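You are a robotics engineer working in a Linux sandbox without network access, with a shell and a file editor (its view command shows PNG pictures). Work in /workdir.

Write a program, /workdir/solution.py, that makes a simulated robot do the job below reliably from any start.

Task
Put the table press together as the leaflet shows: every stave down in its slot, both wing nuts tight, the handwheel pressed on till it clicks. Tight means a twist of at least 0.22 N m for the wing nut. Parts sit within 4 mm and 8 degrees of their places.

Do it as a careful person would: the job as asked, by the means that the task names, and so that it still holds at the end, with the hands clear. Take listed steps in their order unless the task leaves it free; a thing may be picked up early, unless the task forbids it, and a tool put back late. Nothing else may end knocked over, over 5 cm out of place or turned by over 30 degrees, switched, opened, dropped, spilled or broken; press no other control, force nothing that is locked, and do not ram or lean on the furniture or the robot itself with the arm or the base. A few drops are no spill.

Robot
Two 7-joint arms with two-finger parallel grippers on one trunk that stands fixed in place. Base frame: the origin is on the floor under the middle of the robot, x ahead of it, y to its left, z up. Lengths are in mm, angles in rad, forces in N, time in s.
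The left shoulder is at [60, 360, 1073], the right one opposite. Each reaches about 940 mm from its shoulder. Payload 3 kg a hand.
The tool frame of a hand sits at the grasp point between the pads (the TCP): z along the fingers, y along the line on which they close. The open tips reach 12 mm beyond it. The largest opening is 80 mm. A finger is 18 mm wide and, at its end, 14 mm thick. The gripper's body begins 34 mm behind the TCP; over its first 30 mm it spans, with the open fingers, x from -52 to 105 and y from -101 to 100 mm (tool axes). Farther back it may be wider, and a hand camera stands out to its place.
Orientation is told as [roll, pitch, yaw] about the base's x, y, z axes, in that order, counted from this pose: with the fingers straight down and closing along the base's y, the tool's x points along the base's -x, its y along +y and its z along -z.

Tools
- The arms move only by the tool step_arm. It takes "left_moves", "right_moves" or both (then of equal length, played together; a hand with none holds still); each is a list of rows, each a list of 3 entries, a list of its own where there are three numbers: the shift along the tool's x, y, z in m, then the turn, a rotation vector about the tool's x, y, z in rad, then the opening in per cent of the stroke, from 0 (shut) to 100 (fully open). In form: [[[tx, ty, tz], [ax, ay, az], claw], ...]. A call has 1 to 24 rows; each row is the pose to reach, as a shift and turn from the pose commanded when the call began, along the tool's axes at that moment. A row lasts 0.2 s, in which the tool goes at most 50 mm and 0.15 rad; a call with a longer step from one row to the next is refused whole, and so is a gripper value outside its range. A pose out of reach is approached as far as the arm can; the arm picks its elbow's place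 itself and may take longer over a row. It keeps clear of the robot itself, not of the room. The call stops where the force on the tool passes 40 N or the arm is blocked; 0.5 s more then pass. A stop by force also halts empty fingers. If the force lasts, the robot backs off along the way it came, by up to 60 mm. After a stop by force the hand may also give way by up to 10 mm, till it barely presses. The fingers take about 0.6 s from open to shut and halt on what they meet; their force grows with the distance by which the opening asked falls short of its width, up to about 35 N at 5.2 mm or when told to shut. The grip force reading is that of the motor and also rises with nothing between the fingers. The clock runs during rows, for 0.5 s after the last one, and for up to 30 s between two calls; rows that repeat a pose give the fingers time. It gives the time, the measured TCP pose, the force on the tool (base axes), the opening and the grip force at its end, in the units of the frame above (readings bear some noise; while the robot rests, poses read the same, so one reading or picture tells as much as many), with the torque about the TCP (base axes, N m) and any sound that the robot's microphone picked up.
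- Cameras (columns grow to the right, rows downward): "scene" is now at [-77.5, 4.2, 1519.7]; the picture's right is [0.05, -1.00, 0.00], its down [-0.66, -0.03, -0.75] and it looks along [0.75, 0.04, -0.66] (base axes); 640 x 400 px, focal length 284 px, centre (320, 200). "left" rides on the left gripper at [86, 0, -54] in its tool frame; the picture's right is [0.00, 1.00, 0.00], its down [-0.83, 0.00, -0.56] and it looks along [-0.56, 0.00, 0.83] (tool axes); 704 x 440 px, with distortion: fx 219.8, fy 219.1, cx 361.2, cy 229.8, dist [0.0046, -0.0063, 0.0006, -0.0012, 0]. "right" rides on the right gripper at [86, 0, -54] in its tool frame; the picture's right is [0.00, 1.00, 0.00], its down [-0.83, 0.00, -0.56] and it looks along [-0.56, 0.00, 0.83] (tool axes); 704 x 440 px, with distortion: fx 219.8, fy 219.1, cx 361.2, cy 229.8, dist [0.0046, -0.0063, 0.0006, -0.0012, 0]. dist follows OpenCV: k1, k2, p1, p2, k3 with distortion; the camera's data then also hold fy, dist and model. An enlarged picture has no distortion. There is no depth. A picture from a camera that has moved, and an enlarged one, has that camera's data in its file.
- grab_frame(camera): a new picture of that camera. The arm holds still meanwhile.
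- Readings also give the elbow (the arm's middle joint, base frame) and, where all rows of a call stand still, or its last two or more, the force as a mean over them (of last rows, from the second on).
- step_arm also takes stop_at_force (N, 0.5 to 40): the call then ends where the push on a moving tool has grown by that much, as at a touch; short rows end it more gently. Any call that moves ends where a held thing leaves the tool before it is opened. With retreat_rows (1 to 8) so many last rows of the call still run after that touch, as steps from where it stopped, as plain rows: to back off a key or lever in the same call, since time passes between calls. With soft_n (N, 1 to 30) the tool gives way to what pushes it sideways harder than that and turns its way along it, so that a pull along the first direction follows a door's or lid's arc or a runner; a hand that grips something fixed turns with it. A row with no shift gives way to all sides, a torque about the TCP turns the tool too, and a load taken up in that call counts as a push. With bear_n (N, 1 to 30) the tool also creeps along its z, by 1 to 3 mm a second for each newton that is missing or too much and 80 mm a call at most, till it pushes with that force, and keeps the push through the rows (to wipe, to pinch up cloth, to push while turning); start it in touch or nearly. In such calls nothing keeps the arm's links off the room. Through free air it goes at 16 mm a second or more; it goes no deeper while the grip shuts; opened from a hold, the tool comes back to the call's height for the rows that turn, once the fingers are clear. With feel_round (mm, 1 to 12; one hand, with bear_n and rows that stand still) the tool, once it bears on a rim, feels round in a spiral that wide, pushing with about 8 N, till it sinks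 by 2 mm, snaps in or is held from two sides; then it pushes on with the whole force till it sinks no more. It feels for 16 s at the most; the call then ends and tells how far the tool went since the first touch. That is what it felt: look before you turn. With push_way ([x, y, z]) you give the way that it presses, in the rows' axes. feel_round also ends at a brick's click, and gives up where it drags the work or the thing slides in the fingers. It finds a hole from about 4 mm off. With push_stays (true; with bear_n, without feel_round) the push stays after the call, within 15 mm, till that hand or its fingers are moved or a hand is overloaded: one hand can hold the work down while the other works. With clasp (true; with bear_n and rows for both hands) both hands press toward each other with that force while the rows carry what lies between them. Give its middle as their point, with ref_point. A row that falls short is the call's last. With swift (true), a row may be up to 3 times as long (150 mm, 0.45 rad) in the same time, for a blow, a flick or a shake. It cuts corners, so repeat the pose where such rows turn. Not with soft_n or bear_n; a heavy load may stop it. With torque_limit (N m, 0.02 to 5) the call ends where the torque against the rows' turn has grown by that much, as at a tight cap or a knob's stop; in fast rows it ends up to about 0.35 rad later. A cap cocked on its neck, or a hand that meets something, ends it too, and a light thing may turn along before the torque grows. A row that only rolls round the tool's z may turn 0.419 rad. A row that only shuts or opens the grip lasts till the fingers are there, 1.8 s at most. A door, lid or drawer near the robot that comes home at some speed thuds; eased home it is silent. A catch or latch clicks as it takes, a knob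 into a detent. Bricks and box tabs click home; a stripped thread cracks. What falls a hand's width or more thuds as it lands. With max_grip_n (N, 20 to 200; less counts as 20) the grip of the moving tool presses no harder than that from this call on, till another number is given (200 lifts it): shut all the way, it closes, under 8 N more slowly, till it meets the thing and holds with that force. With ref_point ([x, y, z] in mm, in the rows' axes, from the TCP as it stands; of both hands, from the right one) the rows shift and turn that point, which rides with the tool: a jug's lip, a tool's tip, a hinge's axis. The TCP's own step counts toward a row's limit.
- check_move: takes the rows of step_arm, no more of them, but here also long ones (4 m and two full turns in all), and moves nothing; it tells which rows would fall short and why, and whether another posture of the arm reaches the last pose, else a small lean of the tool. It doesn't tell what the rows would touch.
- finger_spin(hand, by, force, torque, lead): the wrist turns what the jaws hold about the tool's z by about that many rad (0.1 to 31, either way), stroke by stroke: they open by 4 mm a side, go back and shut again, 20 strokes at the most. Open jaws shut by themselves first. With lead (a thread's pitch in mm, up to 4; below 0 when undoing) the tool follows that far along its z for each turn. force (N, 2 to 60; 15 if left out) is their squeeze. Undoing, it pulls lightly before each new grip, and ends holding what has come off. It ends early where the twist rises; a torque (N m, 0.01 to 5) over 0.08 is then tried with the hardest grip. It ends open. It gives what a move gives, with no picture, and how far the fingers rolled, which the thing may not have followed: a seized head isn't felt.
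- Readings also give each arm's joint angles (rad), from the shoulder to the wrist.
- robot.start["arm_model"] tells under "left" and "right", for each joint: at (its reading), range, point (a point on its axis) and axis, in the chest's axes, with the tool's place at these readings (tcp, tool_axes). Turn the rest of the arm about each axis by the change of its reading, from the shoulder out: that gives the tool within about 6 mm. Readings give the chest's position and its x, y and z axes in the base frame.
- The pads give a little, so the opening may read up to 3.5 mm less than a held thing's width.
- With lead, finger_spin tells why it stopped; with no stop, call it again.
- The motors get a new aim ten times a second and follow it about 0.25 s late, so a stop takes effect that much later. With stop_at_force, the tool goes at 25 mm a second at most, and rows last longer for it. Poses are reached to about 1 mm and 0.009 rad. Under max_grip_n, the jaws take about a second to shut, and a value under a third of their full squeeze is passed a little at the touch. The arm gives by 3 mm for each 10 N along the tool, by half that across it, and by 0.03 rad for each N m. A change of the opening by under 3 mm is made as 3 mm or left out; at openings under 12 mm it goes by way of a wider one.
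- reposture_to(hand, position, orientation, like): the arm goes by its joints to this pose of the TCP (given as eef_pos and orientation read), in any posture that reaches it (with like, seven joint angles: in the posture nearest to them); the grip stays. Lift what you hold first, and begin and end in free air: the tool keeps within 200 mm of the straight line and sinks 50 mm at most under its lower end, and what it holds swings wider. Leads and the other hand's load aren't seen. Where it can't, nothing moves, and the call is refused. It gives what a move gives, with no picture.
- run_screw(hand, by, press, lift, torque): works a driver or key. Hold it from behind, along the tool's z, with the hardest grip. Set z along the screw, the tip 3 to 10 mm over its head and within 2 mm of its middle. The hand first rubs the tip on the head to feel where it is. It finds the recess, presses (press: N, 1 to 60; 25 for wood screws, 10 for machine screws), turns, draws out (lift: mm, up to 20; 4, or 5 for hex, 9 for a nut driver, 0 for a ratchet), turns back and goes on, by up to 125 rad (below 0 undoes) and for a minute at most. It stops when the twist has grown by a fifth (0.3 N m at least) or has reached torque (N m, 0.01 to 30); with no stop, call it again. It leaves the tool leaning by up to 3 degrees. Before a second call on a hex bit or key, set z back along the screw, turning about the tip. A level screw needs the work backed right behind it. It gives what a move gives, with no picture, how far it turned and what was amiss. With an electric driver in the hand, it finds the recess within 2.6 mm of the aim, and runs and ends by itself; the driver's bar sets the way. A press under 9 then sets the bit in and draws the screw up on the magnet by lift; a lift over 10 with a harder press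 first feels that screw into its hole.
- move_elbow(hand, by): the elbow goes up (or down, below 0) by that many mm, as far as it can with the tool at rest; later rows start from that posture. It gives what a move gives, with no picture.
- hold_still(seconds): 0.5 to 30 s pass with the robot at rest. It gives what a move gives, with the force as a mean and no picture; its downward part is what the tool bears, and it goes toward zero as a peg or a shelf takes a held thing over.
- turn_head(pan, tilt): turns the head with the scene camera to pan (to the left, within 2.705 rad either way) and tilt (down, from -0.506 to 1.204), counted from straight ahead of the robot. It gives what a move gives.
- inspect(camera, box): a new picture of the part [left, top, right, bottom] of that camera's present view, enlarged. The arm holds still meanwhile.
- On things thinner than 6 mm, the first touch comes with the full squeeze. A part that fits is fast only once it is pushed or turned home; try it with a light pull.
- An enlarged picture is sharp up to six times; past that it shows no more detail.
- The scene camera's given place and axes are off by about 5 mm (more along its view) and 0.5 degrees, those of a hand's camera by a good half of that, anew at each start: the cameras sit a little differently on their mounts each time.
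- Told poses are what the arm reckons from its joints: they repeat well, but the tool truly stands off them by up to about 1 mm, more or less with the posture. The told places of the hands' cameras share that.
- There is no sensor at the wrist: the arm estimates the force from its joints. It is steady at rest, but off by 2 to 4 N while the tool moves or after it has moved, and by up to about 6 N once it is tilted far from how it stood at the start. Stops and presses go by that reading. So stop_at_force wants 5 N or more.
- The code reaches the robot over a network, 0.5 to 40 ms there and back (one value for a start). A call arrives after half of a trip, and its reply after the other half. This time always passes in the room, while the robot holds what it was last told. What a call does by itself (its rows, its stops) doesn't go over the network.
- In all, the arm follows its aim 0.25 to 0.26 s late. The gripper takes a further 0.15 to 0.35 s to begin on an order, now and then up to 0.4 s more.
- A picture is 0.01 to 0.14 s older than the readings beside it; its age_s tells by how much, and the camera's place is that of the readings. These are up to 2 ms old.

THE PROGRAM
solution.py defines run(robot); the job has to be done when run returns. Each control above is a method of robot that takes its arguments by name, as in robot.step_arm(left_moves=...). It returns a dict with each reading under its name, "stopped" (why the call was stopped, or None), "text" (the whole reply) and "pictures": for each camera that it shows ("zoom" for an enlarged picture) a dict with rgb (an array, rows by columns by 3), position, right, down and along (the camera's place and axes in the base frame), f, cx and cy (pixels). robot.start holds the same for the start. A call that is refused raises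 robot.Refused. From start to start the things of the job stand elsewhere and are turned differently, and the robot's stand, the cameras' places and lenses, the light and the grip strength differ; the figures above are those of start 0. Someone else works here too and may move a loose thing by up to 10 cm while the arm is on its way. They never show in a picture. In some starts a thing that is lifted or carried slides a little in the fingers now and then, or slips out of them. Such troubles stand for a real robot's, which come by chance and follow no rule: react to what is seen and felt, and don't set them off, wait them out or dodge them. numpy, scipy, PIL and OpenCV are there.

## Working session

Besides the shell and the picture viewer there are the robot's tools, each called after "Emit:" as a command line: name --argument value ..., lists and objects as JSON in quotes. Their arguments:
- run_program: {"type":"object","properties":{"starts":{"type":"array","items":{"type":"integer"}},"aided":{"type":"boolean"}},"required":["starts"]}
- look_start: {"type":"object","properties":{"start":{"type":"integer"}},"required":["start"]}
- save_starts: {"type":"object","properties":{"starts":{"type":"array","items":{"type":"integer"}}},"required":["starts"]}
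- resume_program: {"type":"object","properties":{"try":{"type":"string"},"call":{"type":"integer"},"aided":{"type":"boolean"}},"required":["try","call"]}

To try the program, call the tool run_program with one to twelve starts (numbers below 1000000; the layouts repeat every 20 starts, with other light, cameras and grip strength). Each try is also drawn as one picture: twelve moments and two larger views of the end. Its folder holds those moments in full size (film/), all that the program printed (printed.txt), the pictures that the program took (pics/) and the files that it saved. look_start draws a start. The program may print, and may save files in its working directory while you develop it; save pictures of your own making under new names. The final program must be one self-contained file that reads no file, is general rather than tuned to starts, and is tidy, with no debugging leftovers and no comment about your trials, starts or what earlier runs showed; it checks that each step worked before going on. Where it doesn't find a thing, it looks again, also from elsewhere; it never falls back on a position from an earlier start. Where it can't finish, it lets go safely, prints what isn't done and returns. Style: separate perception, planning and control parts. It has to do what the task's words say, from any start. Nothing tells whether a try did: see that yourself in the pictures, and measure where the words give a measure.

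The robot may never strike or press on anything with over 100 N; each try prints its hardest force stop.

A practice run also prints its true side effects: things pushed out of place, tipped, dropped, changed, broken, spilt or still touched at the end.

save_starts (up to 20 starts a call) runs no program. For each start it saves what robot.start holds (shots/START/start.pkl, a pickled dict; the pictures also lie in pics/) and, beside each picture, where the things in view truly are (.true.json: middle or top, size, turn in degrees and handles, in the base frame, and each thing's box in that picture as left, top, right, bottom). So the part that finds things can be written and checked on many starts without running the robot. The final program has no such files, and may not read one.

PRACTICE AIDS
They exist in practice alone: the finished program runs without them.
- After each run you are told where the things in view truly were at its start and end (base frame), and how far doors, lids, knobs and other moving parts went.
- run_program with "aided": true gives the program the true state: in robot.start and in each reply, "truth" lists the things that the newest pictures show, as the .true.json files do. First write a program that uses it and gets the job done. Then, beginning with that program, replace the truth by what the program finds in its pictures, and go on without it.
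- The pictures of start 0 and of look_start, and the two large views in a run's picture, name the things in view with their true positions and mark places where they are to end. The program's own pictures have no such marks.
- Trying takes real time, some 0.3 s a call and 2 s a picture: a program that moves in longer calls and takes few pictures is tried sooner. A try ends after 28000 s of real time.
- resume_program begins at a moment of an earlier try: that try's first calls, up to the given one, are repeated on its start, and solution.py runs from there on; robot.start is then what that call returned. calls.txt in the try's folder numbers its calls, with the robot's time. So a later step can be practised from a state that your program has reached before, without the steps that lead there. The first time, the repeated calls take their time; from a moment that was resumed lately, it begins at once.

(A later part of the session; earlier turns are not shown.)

```bash
cd /workdir && ls && wc -l src/*.py && cat src/a_geometry.py
```

```text
dev
pics
runs
shots
solution.py
src
start0
  417 src/a_geometry.py
  342 src/b_perception.py
  481 src/c_planning.py
  228 src/d_control.py
  355 src/e_job.py
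 1823 total
"""Put the table press together as its leaflet shows.

The file has five parts: geometry (poses and models of the parts), perception,
planning, control, and the job itself.  Lengths are in mm, angles in rad.
"""
import math
import re
from dataclasses import dataclass, replace
from functools import cached_property, lru_cache
from itertools import product

import cv2
import numpy as np
from scipy.spatial.distance import cdist
from scipy.spatial.transform import Rotation

# =============================================================================
# Geometry: poses, and models of the parts
# =============================================================================

TABLE = 740.0
FINGERS_DOWN = np.diag([-1.0, 1.0, -1.0])
UP = np.array([0.0, 0.0, 1.0])
DEG = math.pi / 180
ROUND = 24


def turn(axis, angle):
    return Rotation.from_rotvec(np.eye(3)["xyz".index(axis)] * angle).as_matrix()


def pose(position=(0, 0, 0), rotation=None):
    result = np.eye(4)
    result[:3, 3] = position
    if rotation is not None:
        result[:3, :3] = rotation
    return result


def upright(x=0.0, y=0.0, z=0.0, yaw=0.0):
    return pose((x, y, z), turn("z", yaw))


def tool_pose(position, yaw, tilt=0.0):
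    """A tool that closes level; with tilt > 0 its camera's side hangs low."""
    return pose(position, turn("z", yaw) @ turn("y", -tilt) @ FINGERS_DOWN)


def shifted(at, by):
    return pose(at[:3, 3] + by, at[:3, :3])


def raised(at, by):
    return shifted(at, UP * by)


def inverse(at):
    return pose(-at[:3, :3].T @ at[:3, 3], at[:3, :3].T)


def carry(at, points):
    return points @ at[:3, :3].T + at[:3, 3]


def yaw_of(at):
    return math.atan2(at[1, 0], at[0, 0])


def level(at, height=None):
    """The nearest upright pose, at another height if one is given."""
    return upright(*at[:2, 3], at[2, 3] if height is None else height, yaw_of(at))


def lean_of(at):
    return math.acos(np.clip(at[2, 2], -1, 1))


def angle_between(a, b):
    return Rotation.from_matrix(a[:3, :3].T @ b[:3, :3]).magnitude()


def gap_between(a, b):
    return float(np.linalg.norm(a[:3, 3] - b[:3, 3]))


def wrap(angle, period=2 * math.pi):
    return (angle + period / 2) % period - period / 2


def unit(vectors):
    return vectors / np.maximum(np.linalg.norm(vectors, axis=-1, keepdims=True), 1e-9)


class Shape:
    """What a camera sees of a part (edges, hiding solids) and what a hand can hit (balls).

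    An edge point has a place, a direction and a radius: with a radius it stands
    for one side of the outline of a rod around that point.  A solid has a middle,
    half sizes, a yaw and a bore: it is a box, or a tube if its bore is 0 or more.
    """

    def __init__(self, name, symmetry=1):
        self.name, self.symmetry = name, symmetry
        self.edges = np.zeros((0, 7))
        self.solids = np.zeros((0, 8))
        self.balls = np.zeros((0, 4))

    def _add_edges(self, points, directions, rod):
        directions = np.broadcast_to(directions, points.shape)
        for radius in (rod, -rod) if rod else (0.0,):
            self.edges = np.vstack([self.edges, np.c_[points, directions, np.full(len(points), radius)]])

    def _add_balls(self, points, radius):
        self.balls = np.vstack([self.balls, np.c_[points, np.full(len(points), radius)]])

    def line(self, a, b, count, rod=0.0):
        a, b = np.array(a, float), np.array(b, float)
        self._add_edges(np.linspace(a, b, count + 2)[1:-1], unit(b - a), rod)

    def outline(self, corners, count):
        for a, b in zip(corners, np.roll(corners, -1, 0)):
            self.line(a, b, count)

    def circle(self, centre, radius, count, rod=0.0):
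        angles = (np.arange(count) + 0.3) * 2 * math.pi / count
        out = np.c_[np.cos(angles), np.sin(angles), 0 * angles]
        self._add_edges(centre + radius * out, np.cross(UP, out), rod)

    def block(self, centre, half, yaw=0.0, edges=0, pitch=8.0):
        at, half = upright(*centre, yaw), np.array(half, float)
        self.solids = np.vstack([self.solids, np.r_[centre, half, yaw, -1]])
        for k in range(3 if edges else 0):
            for u, v in ((1, 1), (1, -1), (-1, 1), (-1, -1)):
                a, b = (carry(at, np.roll([end, u, v], k) * half) for end in (1, -1))
                self.line(a, b, max(2, round(edges * math.sqrt(half[k] / half.max()))))
        if pitch:
            axes = [np.linspace(-h, h, math.ceil(2 * h / pitch) + 1) for h in half]
            grid = np.stack(np.meshgrid(*axes), -1).reshape(-1, 3)
            rim = np.isclose(np.abs(grid), half)
            self._add_balls(carry(at, grid[np.isclose(grid[:, 2], half[2]) | (rim.sum(1) > 1)]), 0.0)

    def barrel(self, x, y, radius, low, high, bore=0.0):
        self.solids = np.vstack([self.solids, (x, y, (low + high) / 2, radius, radius, (high - low) / 2, 0, bore)])
        if radius <= 8 and high - low > 2 * radius:
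            heights = np.arange(high - radius / 2, low, -5.0)
            self._add_balls(np.c_[np.tile([x, y], (len(heights), 1)), heights], radius)
            return
        rings = [(radius, z) for z in np.arange(high, low - 1e-6, -12.0)]
        rings += [(r, high) for r in np.arange(bore, radius - 5, 14.0)]
        for r, z in rings:
            angles = np.linspace(0, 2 * math.pi, math.ceil(r * 0.7) + 1, endpoint=False)
            self._add_balls(np.c_[x + r * np.cos(angles), y + r * np.sin(angles), z + 0 * angles], 0.0)

    def joined(self, parts):
        """A shape of this one with other upright ones, given as (shape, pose)."""
        whole = Shape(self.name, self.symmetry)
        for shape, at in [(self, np.eye(4)), *parts]:
            edges, solids = shape.edges.copy(), shape.solids.copy()
            edges[:, :3], edges[:, 3:6] = carry(at, edges[:, :3]), edges[:, 3:6] @ at[:3, :3].T
            solids[:, :3], solids[:, 6] = carry(at, solids[:, :3]), solids[:, 6] + yaw_of(at)
            whole.edges, whole.solids = np.vstack([whole.edges, edges]), np.vstack([whole.solids, solids])
        return whole

    def _in_solids(self, points):
        """The points' x, y and z in each solid's own frame, as arrays of points by solids."""
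        x, y, z = (points[:, k, None] - self.solids[:, k] for k in range(3))
        cos, sin = np.cos(self.solids[:, 6]), np.sin(self.solids[:, 6])
        return np.stack([cos * x + sin * y, cos * y - sin * x, z])

    def distance(self, points):
        """How far each point lies outside the nearest solid."""
        local, half, bore = self._in_solids(points), self.solids[:, 3:6].T[:, None], self.solids[:, 7]
        beyond = np.abs(local) - half
        radius = np.hypot(local[0], local[1])
        beyond[0] = np.where(bore < 0, beyond[0], radius - half[0])
        beyond[1] = np.where(bore < 0, beyond[1], np.where(bore > 0, bore - radius, -99))
        return (np.sqrt((np.maximum(beyond, 0) ** 2).sum(0)) + np.minimum(beyond.max(0), 0)).min(1)

    def hides(self, points, eye, skin=0.4):
        """Which of the points it hides from the eye."""
        start, half, bore = self._in_solids(points), self.solids[:, 3:6].T[:, None] - skin, self.solids[:, 7]
        way = self._in_solids(eye[None]) - start + 1e-9
        ends = np.stack([-half - start, half - start]) / way
        enter, leave = ends.min(0), ends.max(0)
        a, b, c = (way[:2] ** 2).sum(0), (start[:2] * way[:2]).sum(0), (start[:2] ** 2).sum(0)

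        def within(radius):
            square = b * b - a * (c - radius ** 2)
            root = np.sqrt(np.maximum(square, 0))
            return np.where(square > 0, (-b - root) / a, 9), np.where(square > 0, (root - b) / a, -9)

        first, last = within(half[0])
        enter = np.maximum(np.maximum(enter[2], 0), np.where(bore < 0, enter[:2].max(0), first))
        leave = np.minimum(np.minimum(leave[2], 1), np.where(bore < 0, leave[:2].min(0), last))
        first, last = within(bore + skin)
        return ((leave > enter) & ((bore <= 0) | (first > enter) | (last < leave))).any(1)


# The base is fixed to the table.  Its frame has its origin on the table, and its x points away from the spout.
TABLE_FRONT, TABLE_SIDE = -240.0, 700.0
POST_Y, POST_SHOULDER, STUD_TOP = 102.0, 184.0, 215.0
SLOT_RADIUS, RING_TOP, SLOT_FLOOR, PLATE_FLOOR = 62.5, 52.5, 34.5, 42.3
STAVE_HALF = np.array([12.5, 4.5, 50.0])
HOOP_LEDGE, BEAM_LOW, BEAM_HIGH, SPINDLE_TOP = 14.0, 26.0, 42.0, 114.0
RACK_FLOOR, RACK_TOP, RACK_PITCH = 8.0, 25.0, 46.0
PEG_TOP, WASHER_HEIGHT, WHEEL_SOCKET, THREAD_LEAD = 20.0, 4.0, 14.0, 1.25


def base_shape():
    shape = Shape("base")
    for k in range(12):
        at = upright(z=RING_TOP, yaw=k * 30 * DEG)
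        shape.outline(carry(at, np.array([[57.55, -13, 0], [57.55, 13, 0], [67.45, 13, 0], [67.45, -13, 0]])), 3)
        for r in (54.55, 70.75):
            shape.line(carry(at, np.array([r, -0.268 * r, 0])), carry(at, np.array([r, 0.268 * r, 0])), 4)
        shape.block(carry(at, np.array([62.65, 0, -9])), (8.1, 17, 9), k * 30 * DEG, pitch=18)
    for radius in (88.9, 84.85):
        shape.circle((0, 0, 49.6), radius, 48)
    shape.barrel(0, 0, 88.9, 28, 49.6, bore=84.85)
    shape.block((-103, 0, 37), (17, 11, 6))
    for y in (-POST_Y, POST_Y):
        shape.circle((0, y, 49.6), 14, 16)
        shape.barrel(0, y, 14, 0, 49.6)
        shape.line((0, y, 50), (0, y, POST_SHOULDER), 12, rod=8)
        shape.circle((0, y, POST_SHOULDER), 8, 12)
        shape.barrel(0, y, 8, 40, POST_SHOULDER)
        shape.line((0, y, POST_SHOULDER), (0, y, STUD_TOP - 1), 6, rod=3.9)
        shape.circle((0, y, STUD_TOP), 3, 10)
        shape.barrel(0, y, 4, POST_SHOULDER, STUD_TOP - 1)
    return shape


def stave_shape():
    shape = Shape("stave", 2)
    shape.block((0, 0, 50), STAVE_HALF, pitch=9)
    x, y, z = STAVE_HALF - 1.2
    for u in (-1, 1):
        for v in (-1, 1):
            shape.line((u * x, v * y, 50 - z), (u * x, v * y, 50 + z), 10, rod=1.2)
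            shape.line((-x, u * y, 50 + v * z), (x, u * y, 50 + v * z), 5, rod=1.2)
            shape.line((u * x, -y, 50 + v * z), (u * x, y, 50 + v * z), 6, rod=1.2)
    return shape


def rack_shape():
    shape = Shape("rack")
    shape.block((0, 0, RACK_TOP / 2), (66.6, 95, RACK_TOP / 2), edges=14, pitch=20)
    return shape


def plate_shape():
    shape = Shape("strainer plate", ROUND)
    shape.circle((0, 0, 10), 53.2, 56)
    shape.circle((0, 0, 10), 9, 14)
    shape.circle((0, 0, 26), 9, 14)
    shape.circle((0, 0, 28), 7, 12)
    shape.line((0, 0, 10), (0, 0, 26), 5, rod=9)
    shape.barrel(0, 0, 53.2, 0, 10)
    shape.barrel(0, 0, 9, 10, 26)
    return shape


def hoop_shape():
    shape = Shape("hoop", ROUND)
    for radius, z in ((75.2, 31), (75.2, 0), (60.3, 17)):
        shape.circle((0, 0, z), radius, 56)
    shape.barrel(0, 0, 75.2, 0, 31, bore=73.5)
    shape.barrel(0, 0, 74, HOOP_LEDGE, 17, bore=60.3)
    return shape


def head_shape():
    shape = Shape("press head", 2)
    shape.block((0, 0, (BEAM_LOW + BEAM_HIGH) / 2), (14, 117.9, (BEAM_HIGH - BEAM_LOW) / 2), edges=20)
    for y in (-POST_Y, POST_Y):
        shape.circle((0, y, BEAM_HIGH), 4.6, 12)
    shape.circle((0, 0, 10), 52, 32)
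    shape.barrel(0, 0, 52, 0, 10)
    shape.circle((0, 0, 56), 15, 16)
    shape.barrel(0, 0, 15, BEAM_HIGH, 56)
    shape.barrel(0, 0, 6.5, 56, 100)
    shape.line((0, 0, 100), (0, 0, 113), 5, rod=5)
    shape.circle((0, 0, SPINDLE_TOP), 3.8, 8)
    shape.barrel(0, 0, 5, 100, SPINDLE_TOP - 1)
    return shape


def board_shape():
    shape = Shape("board")
    shape.block((0, 0, 6), (64.7, 61.5, 6), edges=14, pitch=20)
    return shape


def washer_shape():
    shape = Shape("washer", ROUND)
    for radius, z, count in ((13, WASHER_HEIGHT, 32), (13, 0, 32), (5.1, WASHER_HEIGHT, 16)):
        shape.circle((0, 0, z), radius, count)
    shape.barrel(0, 0, 13, 0, WASHER_HEIGHT, bore=4.5)
    return shape


def nut_shape():
    """The wings lie along x."""
    shape = Shape("wing nut", 2)
    for radius, z, count in ((9, 12, 20), (9, 0, 20), (5.1, 12, 16)):
        shape.circle((0, 0, z), radius, count)
    shape.line((0, 0, 0), (0, 0, 12), 4, rod=9)
    shape.barrel(0, 0, 9, 0, 12)
    wing = np.array([[9, 2.9], [16.8, 6.2], [23.1, 14.6], [21.3, 22.6], [14.8, 22.6], [9, 13]])
    for side in (-1, 1):
        for y in (-1.7, 1.7):
            corners = np.c_[side * wing[:, 0], np.full(len(wing), y), wing[:, 1]]
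            for a, b in zip(corners, corners[1:]):
                shape.line(a, b, 3)
        shape.block((side * 14, 0, 11), (5, 1.7, 4), pitch=0)
        shape.block((side * 18, 0, 17.5), (3.5, 1.7, 5), pitch=5)
    return shape


def wheel_shape():
    shape = Shape("handwheel", 6)
    shape.circle((0, 0, 6.2), 40, 40, rod=4.8)
    shape.barrel(0, 0, 43, 3, 9.5, bore=37)
    shape.circle((0, 0, 30), 10.9, 16)
    shape.line((0, 0, 12), (0, 0, 28), 6, rod=13.1)
    shape.barrel(0, 0, 13, 0, 28)
    for k in range(6):
        at = upright(z=6.8, yaw=k * 60 * DEG)
        shape.line(carry(at, np.array([15, 0, 0])), carry(at, np.array([34, 0, 0])), 3, rod=2.8)
    return shape


def leaflet_shape():
    shape = Shape("leaflet")
    shape.outline(np.array([[0, -212, 2], [0, 212, 2], [147, 212, 268], [147, -212, 268]]), 24)
    for z in range(20, 270, 40):
        shape.block((0.55 * z + 8, 0, z - 10), (6, 210, 10), pitch=30)
    return shape


def pads_shape():
    """The edges of the black pads on the wide open fingers, in the tool's frame."""
    shape = Shape("pads")
    for y in (-1, 1):
        shape.line((9, 49.3 * y, -3), (9, 49.3 * y, 10), 8)
        shape.line((-8, 48.55 * y, -3.85), (8, 48.55 * y, -3.85), 8)
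        shape.line((-9, 41.5 * y, -3.85), (-9, 47.5 * y, -3.85), 6)
        shape.line((9, 42.5 * y, 10.85), (9, 48.3 * y, 10.85), 6)
        shape.block((0, 44.5 * y, 3.5), (8, 3.5, 6.5), pitch=0)
    return shape


BASE, STAVE, RACK, PLATE, HOOP = base_shape(), stave_shape(), rack_shape(), plate_shape(), hoop_shape()
HEAD, BOARD, WASHER, NUT, WHEEL = head_shape(), board_shape(), washer_shape(), nut_shape(), wheel_shape()
LEAFLET, PADS = leaflet_shape(), pads_shape()

RACK_PLACES = [upright(RACK_PITCH * i, RACK_PITCH * j, RACK_FLOOR)
               for i in (-1, 0, 1) for j in (-1.5, -0.5, 0.5, 1.5)]
STOCK = {
    RACK: [(STAVE, place) for place in RACK_PLACES],
    BOARD: [(part, upright(x, y, PEG_TOP, 90 * DEG)) for part, x in ((WASHER, -35), (NUT, 35)) for y in (32, -32)],
}


def slot_place(bearing):
    """A stave's pose in the slot at this bearing (degrees, 0 is opposite the spout)."""
    return upright(yaw=bearing * DEG) @ upright(SLOT_RADIUS, 0, SLOT_FLOOR, 90 * DEG)


@dataclass(eq=False)
class Thing:
    """A shape at a pose; it may sit in a holder, stand for several things seen as one, or have gone astray."""
    shape: Shape
    at: np.ndarray
    holder: "Thing" = None
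    includes: tuple = ()
    astray: bool = False

    @property
    def place(self):
        return self.at[:3, 3]

    def balls(self):
        return np.c_[carry(self.at, self.shape.balls[:, :3]), self.shape.balls[:, 3]]

    def surroundings(self, margin):
        points = carry(self.at, self.shape.edges[:, :3])
        return np.vstack([points + step for step in np.vstack([np.eye(3), -np.eye(3)]) * margin])


@lru_cache(maxsize=None)
def hand_shape(opening):
    """The gripper with the arm's last link, in the tool's frame."""
    boxes = [
        ((-20, -102, -52), (20, 102, -34)),         # the body, in three tiers
        ((-25, -104, -72), (25, 104, -52)),
        ((-32, -104, -102), (32, 104, -72)),
        ((-52, -17, -82), (-19, 17, -40)),          # the box on its back
        ((20, -6, -100), (80, 6, -66)),             # the camera's stalk
        ((76, -13, -84), (107, 13, -48)),           # the camera
        ((-40, -105, -148), (40, 105, -102)),       # cable and handle
        ((-45, -45, -255), (45, 45, -102)),         # the last link
    ]
    for x, inner, outer, back, front in ((9, 0, 14, -8, 12), (9.5, 6, 21, -16, -8), (10.5, 13, 25, -34, -16)):
        near, far = opening / 2 + inner, opening / 2 + outer
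        boxes += [((-x, near, back), (x, far, front)), ((-x, -far, back), (x, -near, front))]
    shape = Shape("hand")
    for low, high in np.array(boxes, float):
        shape.block((low + high) / 2, (high - low) / 2, pitch=500)
    return shape


@lru_cache(maxsize=None)
def fingers_shape(opening):
    shape = Shape("fingers")
    shape.solids = hand_shape(opening).solids[-6:] + (0, 0, 0, 1, 1, 1, 0, 0)
    return shape
```

```bash
cd /workdir && cat src/b_perception.py
```

```text
# =============================================================================
# Perception: models are laid over enlarged pictures, edge on edge
# =============================================================================

CAMERA_IN_TOOL = pose((86, 0, -54), Rotation.from_matrix(
    np.c_[(0, 1, 0), (-0.8268, 0, -0.5625), (-0.5625, 0, 0.8268)]).as_matrix())
ANGLE_BINS = 8


def camera_pose(picture):
    axes = np.c_[picture["right"], picture["down"], picture["along"]]
    return pose(picture["position"], Rotation.from_matrix(axes).as_matrix())


class View:
    """A picture, the place of its camera, and the things that may hide others in it."""

    def __init__(self, picture, mount, screens):
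        self.told = camera_pose(picture)
        self.at = self.told @ mount
        self.focal = picture["f"]
        self.centre = np.array([picture["cx"], picture["cy"]]) - 0.5
        self.image = cv2.GaussianBlur(picture["rgb"].astype(np.float32), (0, 0), 1.0)
        self.size = np.array(self.image.shape[1::-1])
        self.screens = screens
        self.spreads = {}

    def project(self, points):
        local = (points - self.at[:3, 3]) @ self.at[:3, :3]
        return local[..., :2] / np.maximum(local[..., 2:], 1.0) * self.focal + self.centre

    def holds(self, pixels, border=4):
        return ((pixels > border) & (pixels < self.size - border)).all(-1)

    def pixels_per_mm(self, point):
        return self.focal / max((point - self.at[:3, 3]) @ self.at[:3, 2], 1.0)

    def unhidden(self, points, things):
        eye = self.at[:3, 3]
        free = np.ones(len(points), bool)
        for thing in things:
            back = inverse(thing.at)
            free &= ~thing.shape.hides(carry(back, points), carry(back, eye))
        return free

    def screens_of(self, thing):
        return [other for other in self.screens if not other.astray and other not in (thing, *thing.includes)]

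    def edges_of(self, thing, at, alone=False):
        """Points and directions of the edges that the camera would see with the thing at this pose."""
        points, ways, rods = np.split(thing.shape.edges, [3, 6], 1)
        points, ways = carry(at, points), ways @ at[:3, :3].T
        points = points + rods * unit(np.cross(ways, points - self.at[:3, 3]))
        keep = self.holds(self.project(points)) | alone
        points, ways = points[keep], ways[keep]
        keep = self.unhidden(points, [Thing(thing.shape, at)] + ([] if alone else self.screens_of(thing)))
        return points[keep], ways[keep]

    @cached_property
    def slopes(self):
        """For each of several directions, how clearly an edge runs that way at each pixel."""
        dx, dy = (cv2.Sobel(self.image, cv2.CV_32F, k, 1 - k) / 4 for k in (1, 0))
        xx, yy, xy = (dx * dx).sum(2), (dy * dy).sum(2), (dx * dy).sum(2)
        power = np.hypot(xx - yy, 2 * xy) + 1e-6
        clear = power / (power + self.faint ** 2 * 4)
        angles = np.arange(ANGLE_BINS) * 2 * math.pi / ANGLE_BINS
        return [clear * np.maximum(((yy - xx) * math.cos(a) - 2 * xy * math.sin(a)) / power, 0) ** 3
                for a in angles]

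    @cached_property
    def faint(self):
        """The step in colour over two pixels below which an edge is lost in the grain."""
        steps = np.linalg.norm(self.image[::3, 2::3] - self.image[::3, :-2:3], axis=2)
        return max(1.5, 2.0 * float(np.percentile(steps, 35)))

    def likeness(self, pixels, runs, reach, shown=1.0):
        """For sets of pixels: how clearly edges run these ways within reach of them."""
        size = 2 * int(reach) + 1
        if size not in self.spreads:
            disc = cv2.getStructuringElement(cv2.MORPH_ELLIPSE, (size, size))
            maps = np.stack([cv2.blur(cv2.dilate(m.astype(np.float32), disc), (size, size)) for m in self.slopes])
            self.spreads = dict(list(self.spreads.items())[-2:])
            self.spreads[size] = np.pad(maps - 0.5 * maps.mean(0), ((0, 0), (1, 1), (1, 1)))
        bins = np.round(np.arctan2(runs[..., 1], runs[..., 0]) * ANGLE_BINS / math.pi).astype(int) % ANGLE_BINS
        spots = np.clip(np.round(pixels).astype(int) + 1, 0, self.size + 1)
        return (self.spreads[size][bins, spots[..., 1], spots[..., 0]] * shown).mean(-1)

    def on_table(self, pixels):
        rays = np.c_[(pixels - self.centre) / self.focal, np.ones(len(pixels))] @ self.at[:3, :3].T
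        return self.at[:3, 3] + rays * (TABLE - self.at[2, 3]) / np.minimum(rays[:, 2:], -1e-3)

    def bare(self, things, every=4):
        """A small picture that tells where none of these things is seen."""
        grid = np.stack(np.meshgrid(*(np.arange(0, n + every, every) for n in self.size)), -1)
        free = self.unhidden(self.on_table(grid.reshape(-1, 2)), things).reshape(grid.shape[:2])
        return cv2.erode(free.astype(np.uint8), np.ones((3, 3), np.uint8))

    def nearest_edges(self, pixels, along, reach):
        """How far to the side of each pixel the likeliest edge lies, and how strong that is."""
        across = np.c_[-along[:, 1], along[:, 0]]
        steps = np.arange(-math.ceil(reach) - 1, math.ceil(reach) + 1.1, 0.5)
        profile = 0
        for k in (-2, 0, 2):
            spots = (pixels + k * along)[:, None] + steps[:, None] * across[:, None]
            profile += cv2.remap(self.image, spots.astype(np.float32), None, cv2.INTER_LINEAR,
                                 borderMode=cv2.BORDER_REPLICATE) / 3
        rise = np.linalg.norm(profile[:, 2:] - profile[:, :-2], axis=2)
        before, here, after, steps = rise[:, :-2], rise[:, 1:-1], rise[:, 2:], steps[2:-2]
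        peaks = (here >= after) & (here > before) & (here > self.faint / 2)
        merit = peaks * np.sqrt(here) * np.exp(-0.5 * (steps / (0.6 * reach)) ** 2)
        best = np.arange(len(pixels)), merit.argmax(1)
        bend = np.minimum(before[best] - 2 * here[best] + after[best], -1e-6)
        offset = steps[best[1]] + np.clip(0.25 * (before[best] - after[best]) / bend, -0.5, 0.5)
        return offset, here[best] * peaks[best] / self.faint


@dataclass
class Match:
    """A pose found for a thing; support is the share of its visible edge points that the picture bears out."""
    at: np.ndarray
    support: float = 0.0
    count: int = 0
    strain: float = 0.0
    doubt: np.ndarray = None


def moved(at, twist, frame):
    """The pose after a shift twist[:3] and a turn twist[3:], both in the given frame."""
    return frame @ pose(twist[:3], Rotation.from_rotvec(twist[3:]).as_matrix()) @ inverse(frame) @ at


def sweep(view, thing, frame, middle, spans, keep):
    """Tries a grid of twists around the middle one; gives the best few and the grid's half steps."""
    at = moved(thing.at, middle, frame)
    points, ways = view.edges_of(thing, at)
    if len(points) < 8:
        return [middle], np.zeros(6)
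    every = math.ceil(len(points) / 160)
    local = carry(inverse(at), np.stack([points, points + ways])[:, ::every])
    arms = carry(inverse(frame), points) - middle[:3]
    levers = np.r_[1, 1, 1, np.sqrt((arms ** 2).sum(1).mean() - (arms ** 2).mean(0))]
    step = 0.8
    while np.prod(2 * np.round(spans * levers / step) + 1) > 5000:
        step *= 1.15
    counts = np.round(spans * levers / step).astype(int)
    axes = [np.arange(-n, n + 1) * step / lever for n, lever in zip(counts, levers)]
    twists = middle + np.stack(np.meshgrid(*axes), -1).reshape(-1, 6)
    turns = frame[:3, :3] @ Rotation.from_rotvec(twists[:, 3:]).as_matrix()
    rest = carry(inverse(frame) @ thing.at, local)
    first, second = (view.project(r @ turns.transpose(0, 2, 1) + carry(frame, twists[:, None, :3])) for r in rest)
    scores = view.likeness(first, second - first, 0.5 * step * view.pixels_per_mm(points.mean(0)))
    best = []
    for _ in range(keep):
        best.append(twists[scores.argmax()])
        scores[(np.abs(twists - best[-1]) * levers).max(1) < 2.5 * step] = -1
        if scores.max() < 0:
            break
    return best, np.where(counts > 0, step / levers, 0) * (step > 1.6)


def edge_equations(view, thing, at, frame, reach_mm):
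    """Edge offsets in pixels, their weights, and how they change with twists of the thing and the camera."""
    points, ways = view.edges_of(thing, at)
    if len(points) < 6:
        return np.zeros(0), np.zeros(0), np.zeros((0, 12))
    pixels = view.project(points)
    along = unit(view.project(points + ways) - pixels)
    reach = np.clip(reach_mm * view.pixels_per_mm(points.mean(0)), 2.0, 24.0)
    offsets, strength = view.nearest_edges(pixels, along, reach)
    weights = np.minimum(strength / 3, 1) / (1 + (offsets / (0.35 * reach)) ** 2) ** 2
    seen = carry(inverse(view.at), points)
    across = np.c_[-along[:, 1], along[:, 0]]
    pull = np.c_[across, -(across * seen[:, :2]).sum(1) / seen[:, 2]] * view.focal / seen[:, 2:]
    push = pull @ view.at[:3, :3].T @ frame[:3, :3]
    slopes = np.c_[push, np.cross(carry(inverse(frame), points), push), -pull, -np.cross(seen, pull)]
    return offsets, weights, slopes


def refine(view, thing, frame, twist, spans, reaches=(2.0, 1.5, 1.2, 0.9, 0.7, 0.7)):
    """Draws the model's edges onto the picture's, against springs that hold it to the expected pose."""
    springs = np.diag((2 / spans) ** 2)
    for reach in reaches:
        offsets, weights, slopes = edge_equations(
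            view, thing, moved(thing.at, twist, frame), shifted(frame, frame[:3, :3] @ twist[:3]), reach)
        scaled = slopes[:, :6].T * weights / 4
        stiffness = scaled @ slopes[:, :6] + springs
        twist = twist + np.linalg.solve(stiffness, scaled @ offsets - springs @ twist)
    at = moved(thing.at, twist, frame)
    weights = edge_equations(view, thing, at, frame, 1.6)[1]
    support = float(np.mean(np.minimum(weights / 0.5, 1))) if len(weights) else 0.0
    strain = float(((twist / spans) ** 2).sum())
    return Match(at, support, len(weights), strain, np.sqrt(np.diag(np.linalg.inv(stiffness))))


def match(view, thing, spans, frame=None, keep=3):
    """Finds the thing within these spans (3 shifts, 3 turns, in its own or the given frame) of its pose."""
    frame = thing.at if frame is None else frame
    spans = np.array(spans, float)
    starts, finer = sweep(view, thing, frame, np.zeros(6), spans, keep)
    while finer.any():
        found = [sweep(view, thing, frame, start, finer, 1) for start in starts]
        starts, finer = [f[0][0] for f in found], found[0][1]
    matches = [refine(view, thing, frame, start, spans) for start in [np.zeros(6)] + starts]
    return max(matches, key=lambda m: (m.support - 0.04 * m.strain) * min(m.count, 0.8 * matches[0].count + 1))


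def match_held(view, thing, tool):
    """The pose of a part in the fingers: where it was, unless the picture clearly shows that it has slid."""
    if thing.shape is STAVE and abs(thing.at[:3, 1] @ tool[:3, 1]) > 0.7:
        # Seen edge on, a stave shows how far it has slid along its length, and little else.
        frame, spans = pose(tool[:3, 3], thing.at[:3, :3]), np.array([0.3, 1.0, 1.0, 0.02, 0.003, 0.01])
        found, *slid = (refine(view, Thing(STAVE, thing.at @ upright(z=-by), includes=(thing,)), frame, np.zeros(6),
                               spans, (1.2, 0.9, 0.7, 0.7)) for by in (0, *np.arange(-9, 28, 1.5)))
        slid = max(slid, key=lambda m: (m.support - 0.5) * m.count)
    else:
        spin = 0.01 if thing.shape.symmetry == ROUND else 0.08
        found = match(view, thing, (3, 0.7, 3, 0.025, 0.06, spin), tool)
        slid = match(view, thing, (14, 1, 20, 0.03, 0.35, spin), tool) if found.support < 0.8 else found
    return slid if slid.support > found.support + 0.1 else found


def search(view, thing, area, rests, step=6.0):
    """Scores places on an area of the table for a thing; rests are the ways in which it may lie there."""
    bare = view.bare(view.screens_of(thing))
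    cells = [np.linspace(a, b, 2 * math.ceil((b - a) / 130) + 1) for a, b in area]
    spans = [np.arange(-(c[1] - c[0]), c[1] - c[0], step) for c in cells]
    shifts = np.stack(np.meshgrid(*spans, 0), -1).reshape(-1, 3)
    for x, y, rest in product(cells[0][1::2], cells[1][1::2], rests):
        at = shifted(rest, (x, y, TABLE))
        scale = view.pixels_per_mm(at[:3, 3])
        if scale > 12 or not view.holds(view.project(at[:3, 3]), -60 * scale):
            continue
        points, ways = view.edges_of(thing, at, alone=True)
        every = math.ceil(len(points) / 90)
        points, ways = points[::every], ways[::every]
        pixels = view.project(points + shifts[:, None])
        spots = np.clip(pixels, 0, view.size).astype(int) // 4
        scores = view.likeness(pixels, view.project(points + ways) - view.project(points), 0.5 * step * scale,
                               bare[spots[..., 1], spots[..., 0]])
        yield scores.max(), shifted(at, shifts[scores.argmax()]), view


def find(thing, looks, rests):
    """The best match for a thing that may be anywhere on the areas that these views show."""
    scored = [hit for view, area in looks for hit in search(view, thing, area, rests)]
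    places, matches = [], [Match(thing.at)]
    for _, at, view in sorted(scored, key=lambda hit: -hit[0]):
        if len(places) < 6 and all(gap_between(at, p) + 60 * angle_between(at, p) > 20 for p in places):
            places.append(at)
            guess = Thing(thing.shape, at, includes=(thing, *thing.includes))
            matches.append(match(view, guess, (7, 7, 2, 0.01, 0.01, 0.1), pose(at[:3, 3]), keep=1))
    return max(matches, key=lambda m: m.support * m.count ** 0.5)


def calibrate(views, thing, close_up):
    """The pose of a fixed thing that a hand's camera saw in several views, and how that camera sits on its mount.

    The close-up shows the hand's own pads.  The unknowns are twists: of the thing, of the mount,
    and for each view a small one for the arm's own error.
    """
    pads = Thing(PADS, close_up.told @ inverse(CAMERA_IN_TOOL))
    close_up.screens = []
    shift = (pads.at - match(close_up, pads, (8, 8, 8, 0.001, 0.001, 0.001)).at)[:3, 3] @ close_up.told[:3, :3]
    mount, wobbles = np.r_[shift, 0, 0, 0], np.zeros((len(views), 6))
    for view in views:
        view.at = view.told @ pose(shift)
    at = match(views[0], thing, (36, 36, 3, 0.01, 0.01, 0.06)).at
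    starts = [match(view, replace(thing, at=at), (7, 7, 4, 0.01, 0.01, 0.04)).at for view in views]
    springs = np.diag(np.r_[[10.0] * 3, 0.002, 0.002, 0.1, [3.0] * 3, [0.005] * 3,
                            np.tile([0.3] * 3 + [0.0007] * 3, len(views))] ** -2.0)
    for reach in (None, 1.5, 1.0, 0.7, 0.7, 0.7):
        close_up.at = moved(close_up.told, mount, close_up.told)
        offsets, weights, slopes = edge_equations(close_up, pads, pads.at, pads.at, 0.7)
        blocks = [(offsets, weights / 4, np.pad(slopes[:, 6:], ((0, 0), (6, wobbles.size))))]
        for k, view in enumerate(views):
            view.at = moved(view.told, mount + wobbles[k], view.told)
            offsets, weights, slopes = edge_equations(view, thing, at if reach else starts[k], at, reach or 0.7)
            if not reach:
                gap = inverse(at) @ starts[k]
                offsets = offsets + slopes[:, :6] @ np.r_[gap[:3, 3], Rotation.from_matrix(gap[:3, :3]).as_rotvec()]
            blocks.append((offsets, weights, np.c_[slopes, np.kron(np.eye(len(views))[k], slopes[:, 6:])]))
        offsets, weights, slopes = map(np.concatenate, zip(*blocks))
        strain = np.r_[0, 0, 0, Rotation.from_matrix(at[:3, :3]).as_rotvec()[:2], 0, mount, wobbles.ravel()]
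        scaled = slopes.T * weights / 4
        step = np.linalg.solve(scaled @ slopes + springs, scaled @ offsets - springs @ strain)
        at, mount, wobbles = moved(at, step[:6], at), mount + step[6:12], wobbles + step[12:].reshape(-1, 6)
    return at, moved(np.eye(4), mount, np.eye(4))


def yaws(first, last, step):
    return [upright(yaw=yaw * DEG) for yaw in range(first, last + 1, step)]


RESTS = {shape.name: rests for shape, rests in (
    (BASE, yaws(-15, 15, 5)), (RACK, yaws(-50, 50, 5)), (BOARD, yaws(-54, 54, 6)), (HOOP, yaws(0, 0, 1)),
    (WHEEL, yaws(0, 45, 15)), (PLATE, yaws(0, 0, 1)), (HEAD, yaws(0, 175, 5)), (LEAFLET, yaws(-24, 24, 2)),
    (WASHER, yaws(0, 0, 1)), (NUT, yaws(0, 165, 15)),
    (STAVE, [rest @ pose((0, 50, 4.5), turn("x", 90 * DEG)) for rest in yaws(0, 175, 5)] + yaws(0, 165, 15)),
)}


class Bench:
    """What stands on the table, as it was last seen."""

    def __init__(self):
        self.things = []

    def all(self, shape):
        return [thing for thing in self.things if thing.shape is shape]

    def one(self, shape):
        return self.all(shape)[0]

    @property
    def base(self):
        return self.one(BASE)

    def loose(self):
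        return [thing for thing in self.things if not thing.holder and thing.shape not in (BASE, LEAFLET)]

    def held_by(self, holder):
        return [thing for thing in self.things if thing.holder is holder]

    def add(self, shape, at):
        holder = Thing(shape, at)
        self.things += [holder] + [Thing(part, at @ place, holder) for part, place in STOCK.get(shape, ())]

    def put(self, thing, at):
        """Notes a thing's new pose; what it holds goes along."""
        change = at @ inverse(thing.at)
        for other in [thing, *self.held_by(thing)]:
            other.at = change @ other.at

    def whole(self, thing):
        """A rack or board together with the parts on it; any other thing by itself."""
        if thing.shape not in STOCK:
            return thing
        parts = self.held_by(thing)
        shape = thing.shape.joined([(part.shape, inverse(thing.at) @ part.at) for part in parts])
        return Thing(shape, thing.at, includes=(thing, *parts))
```

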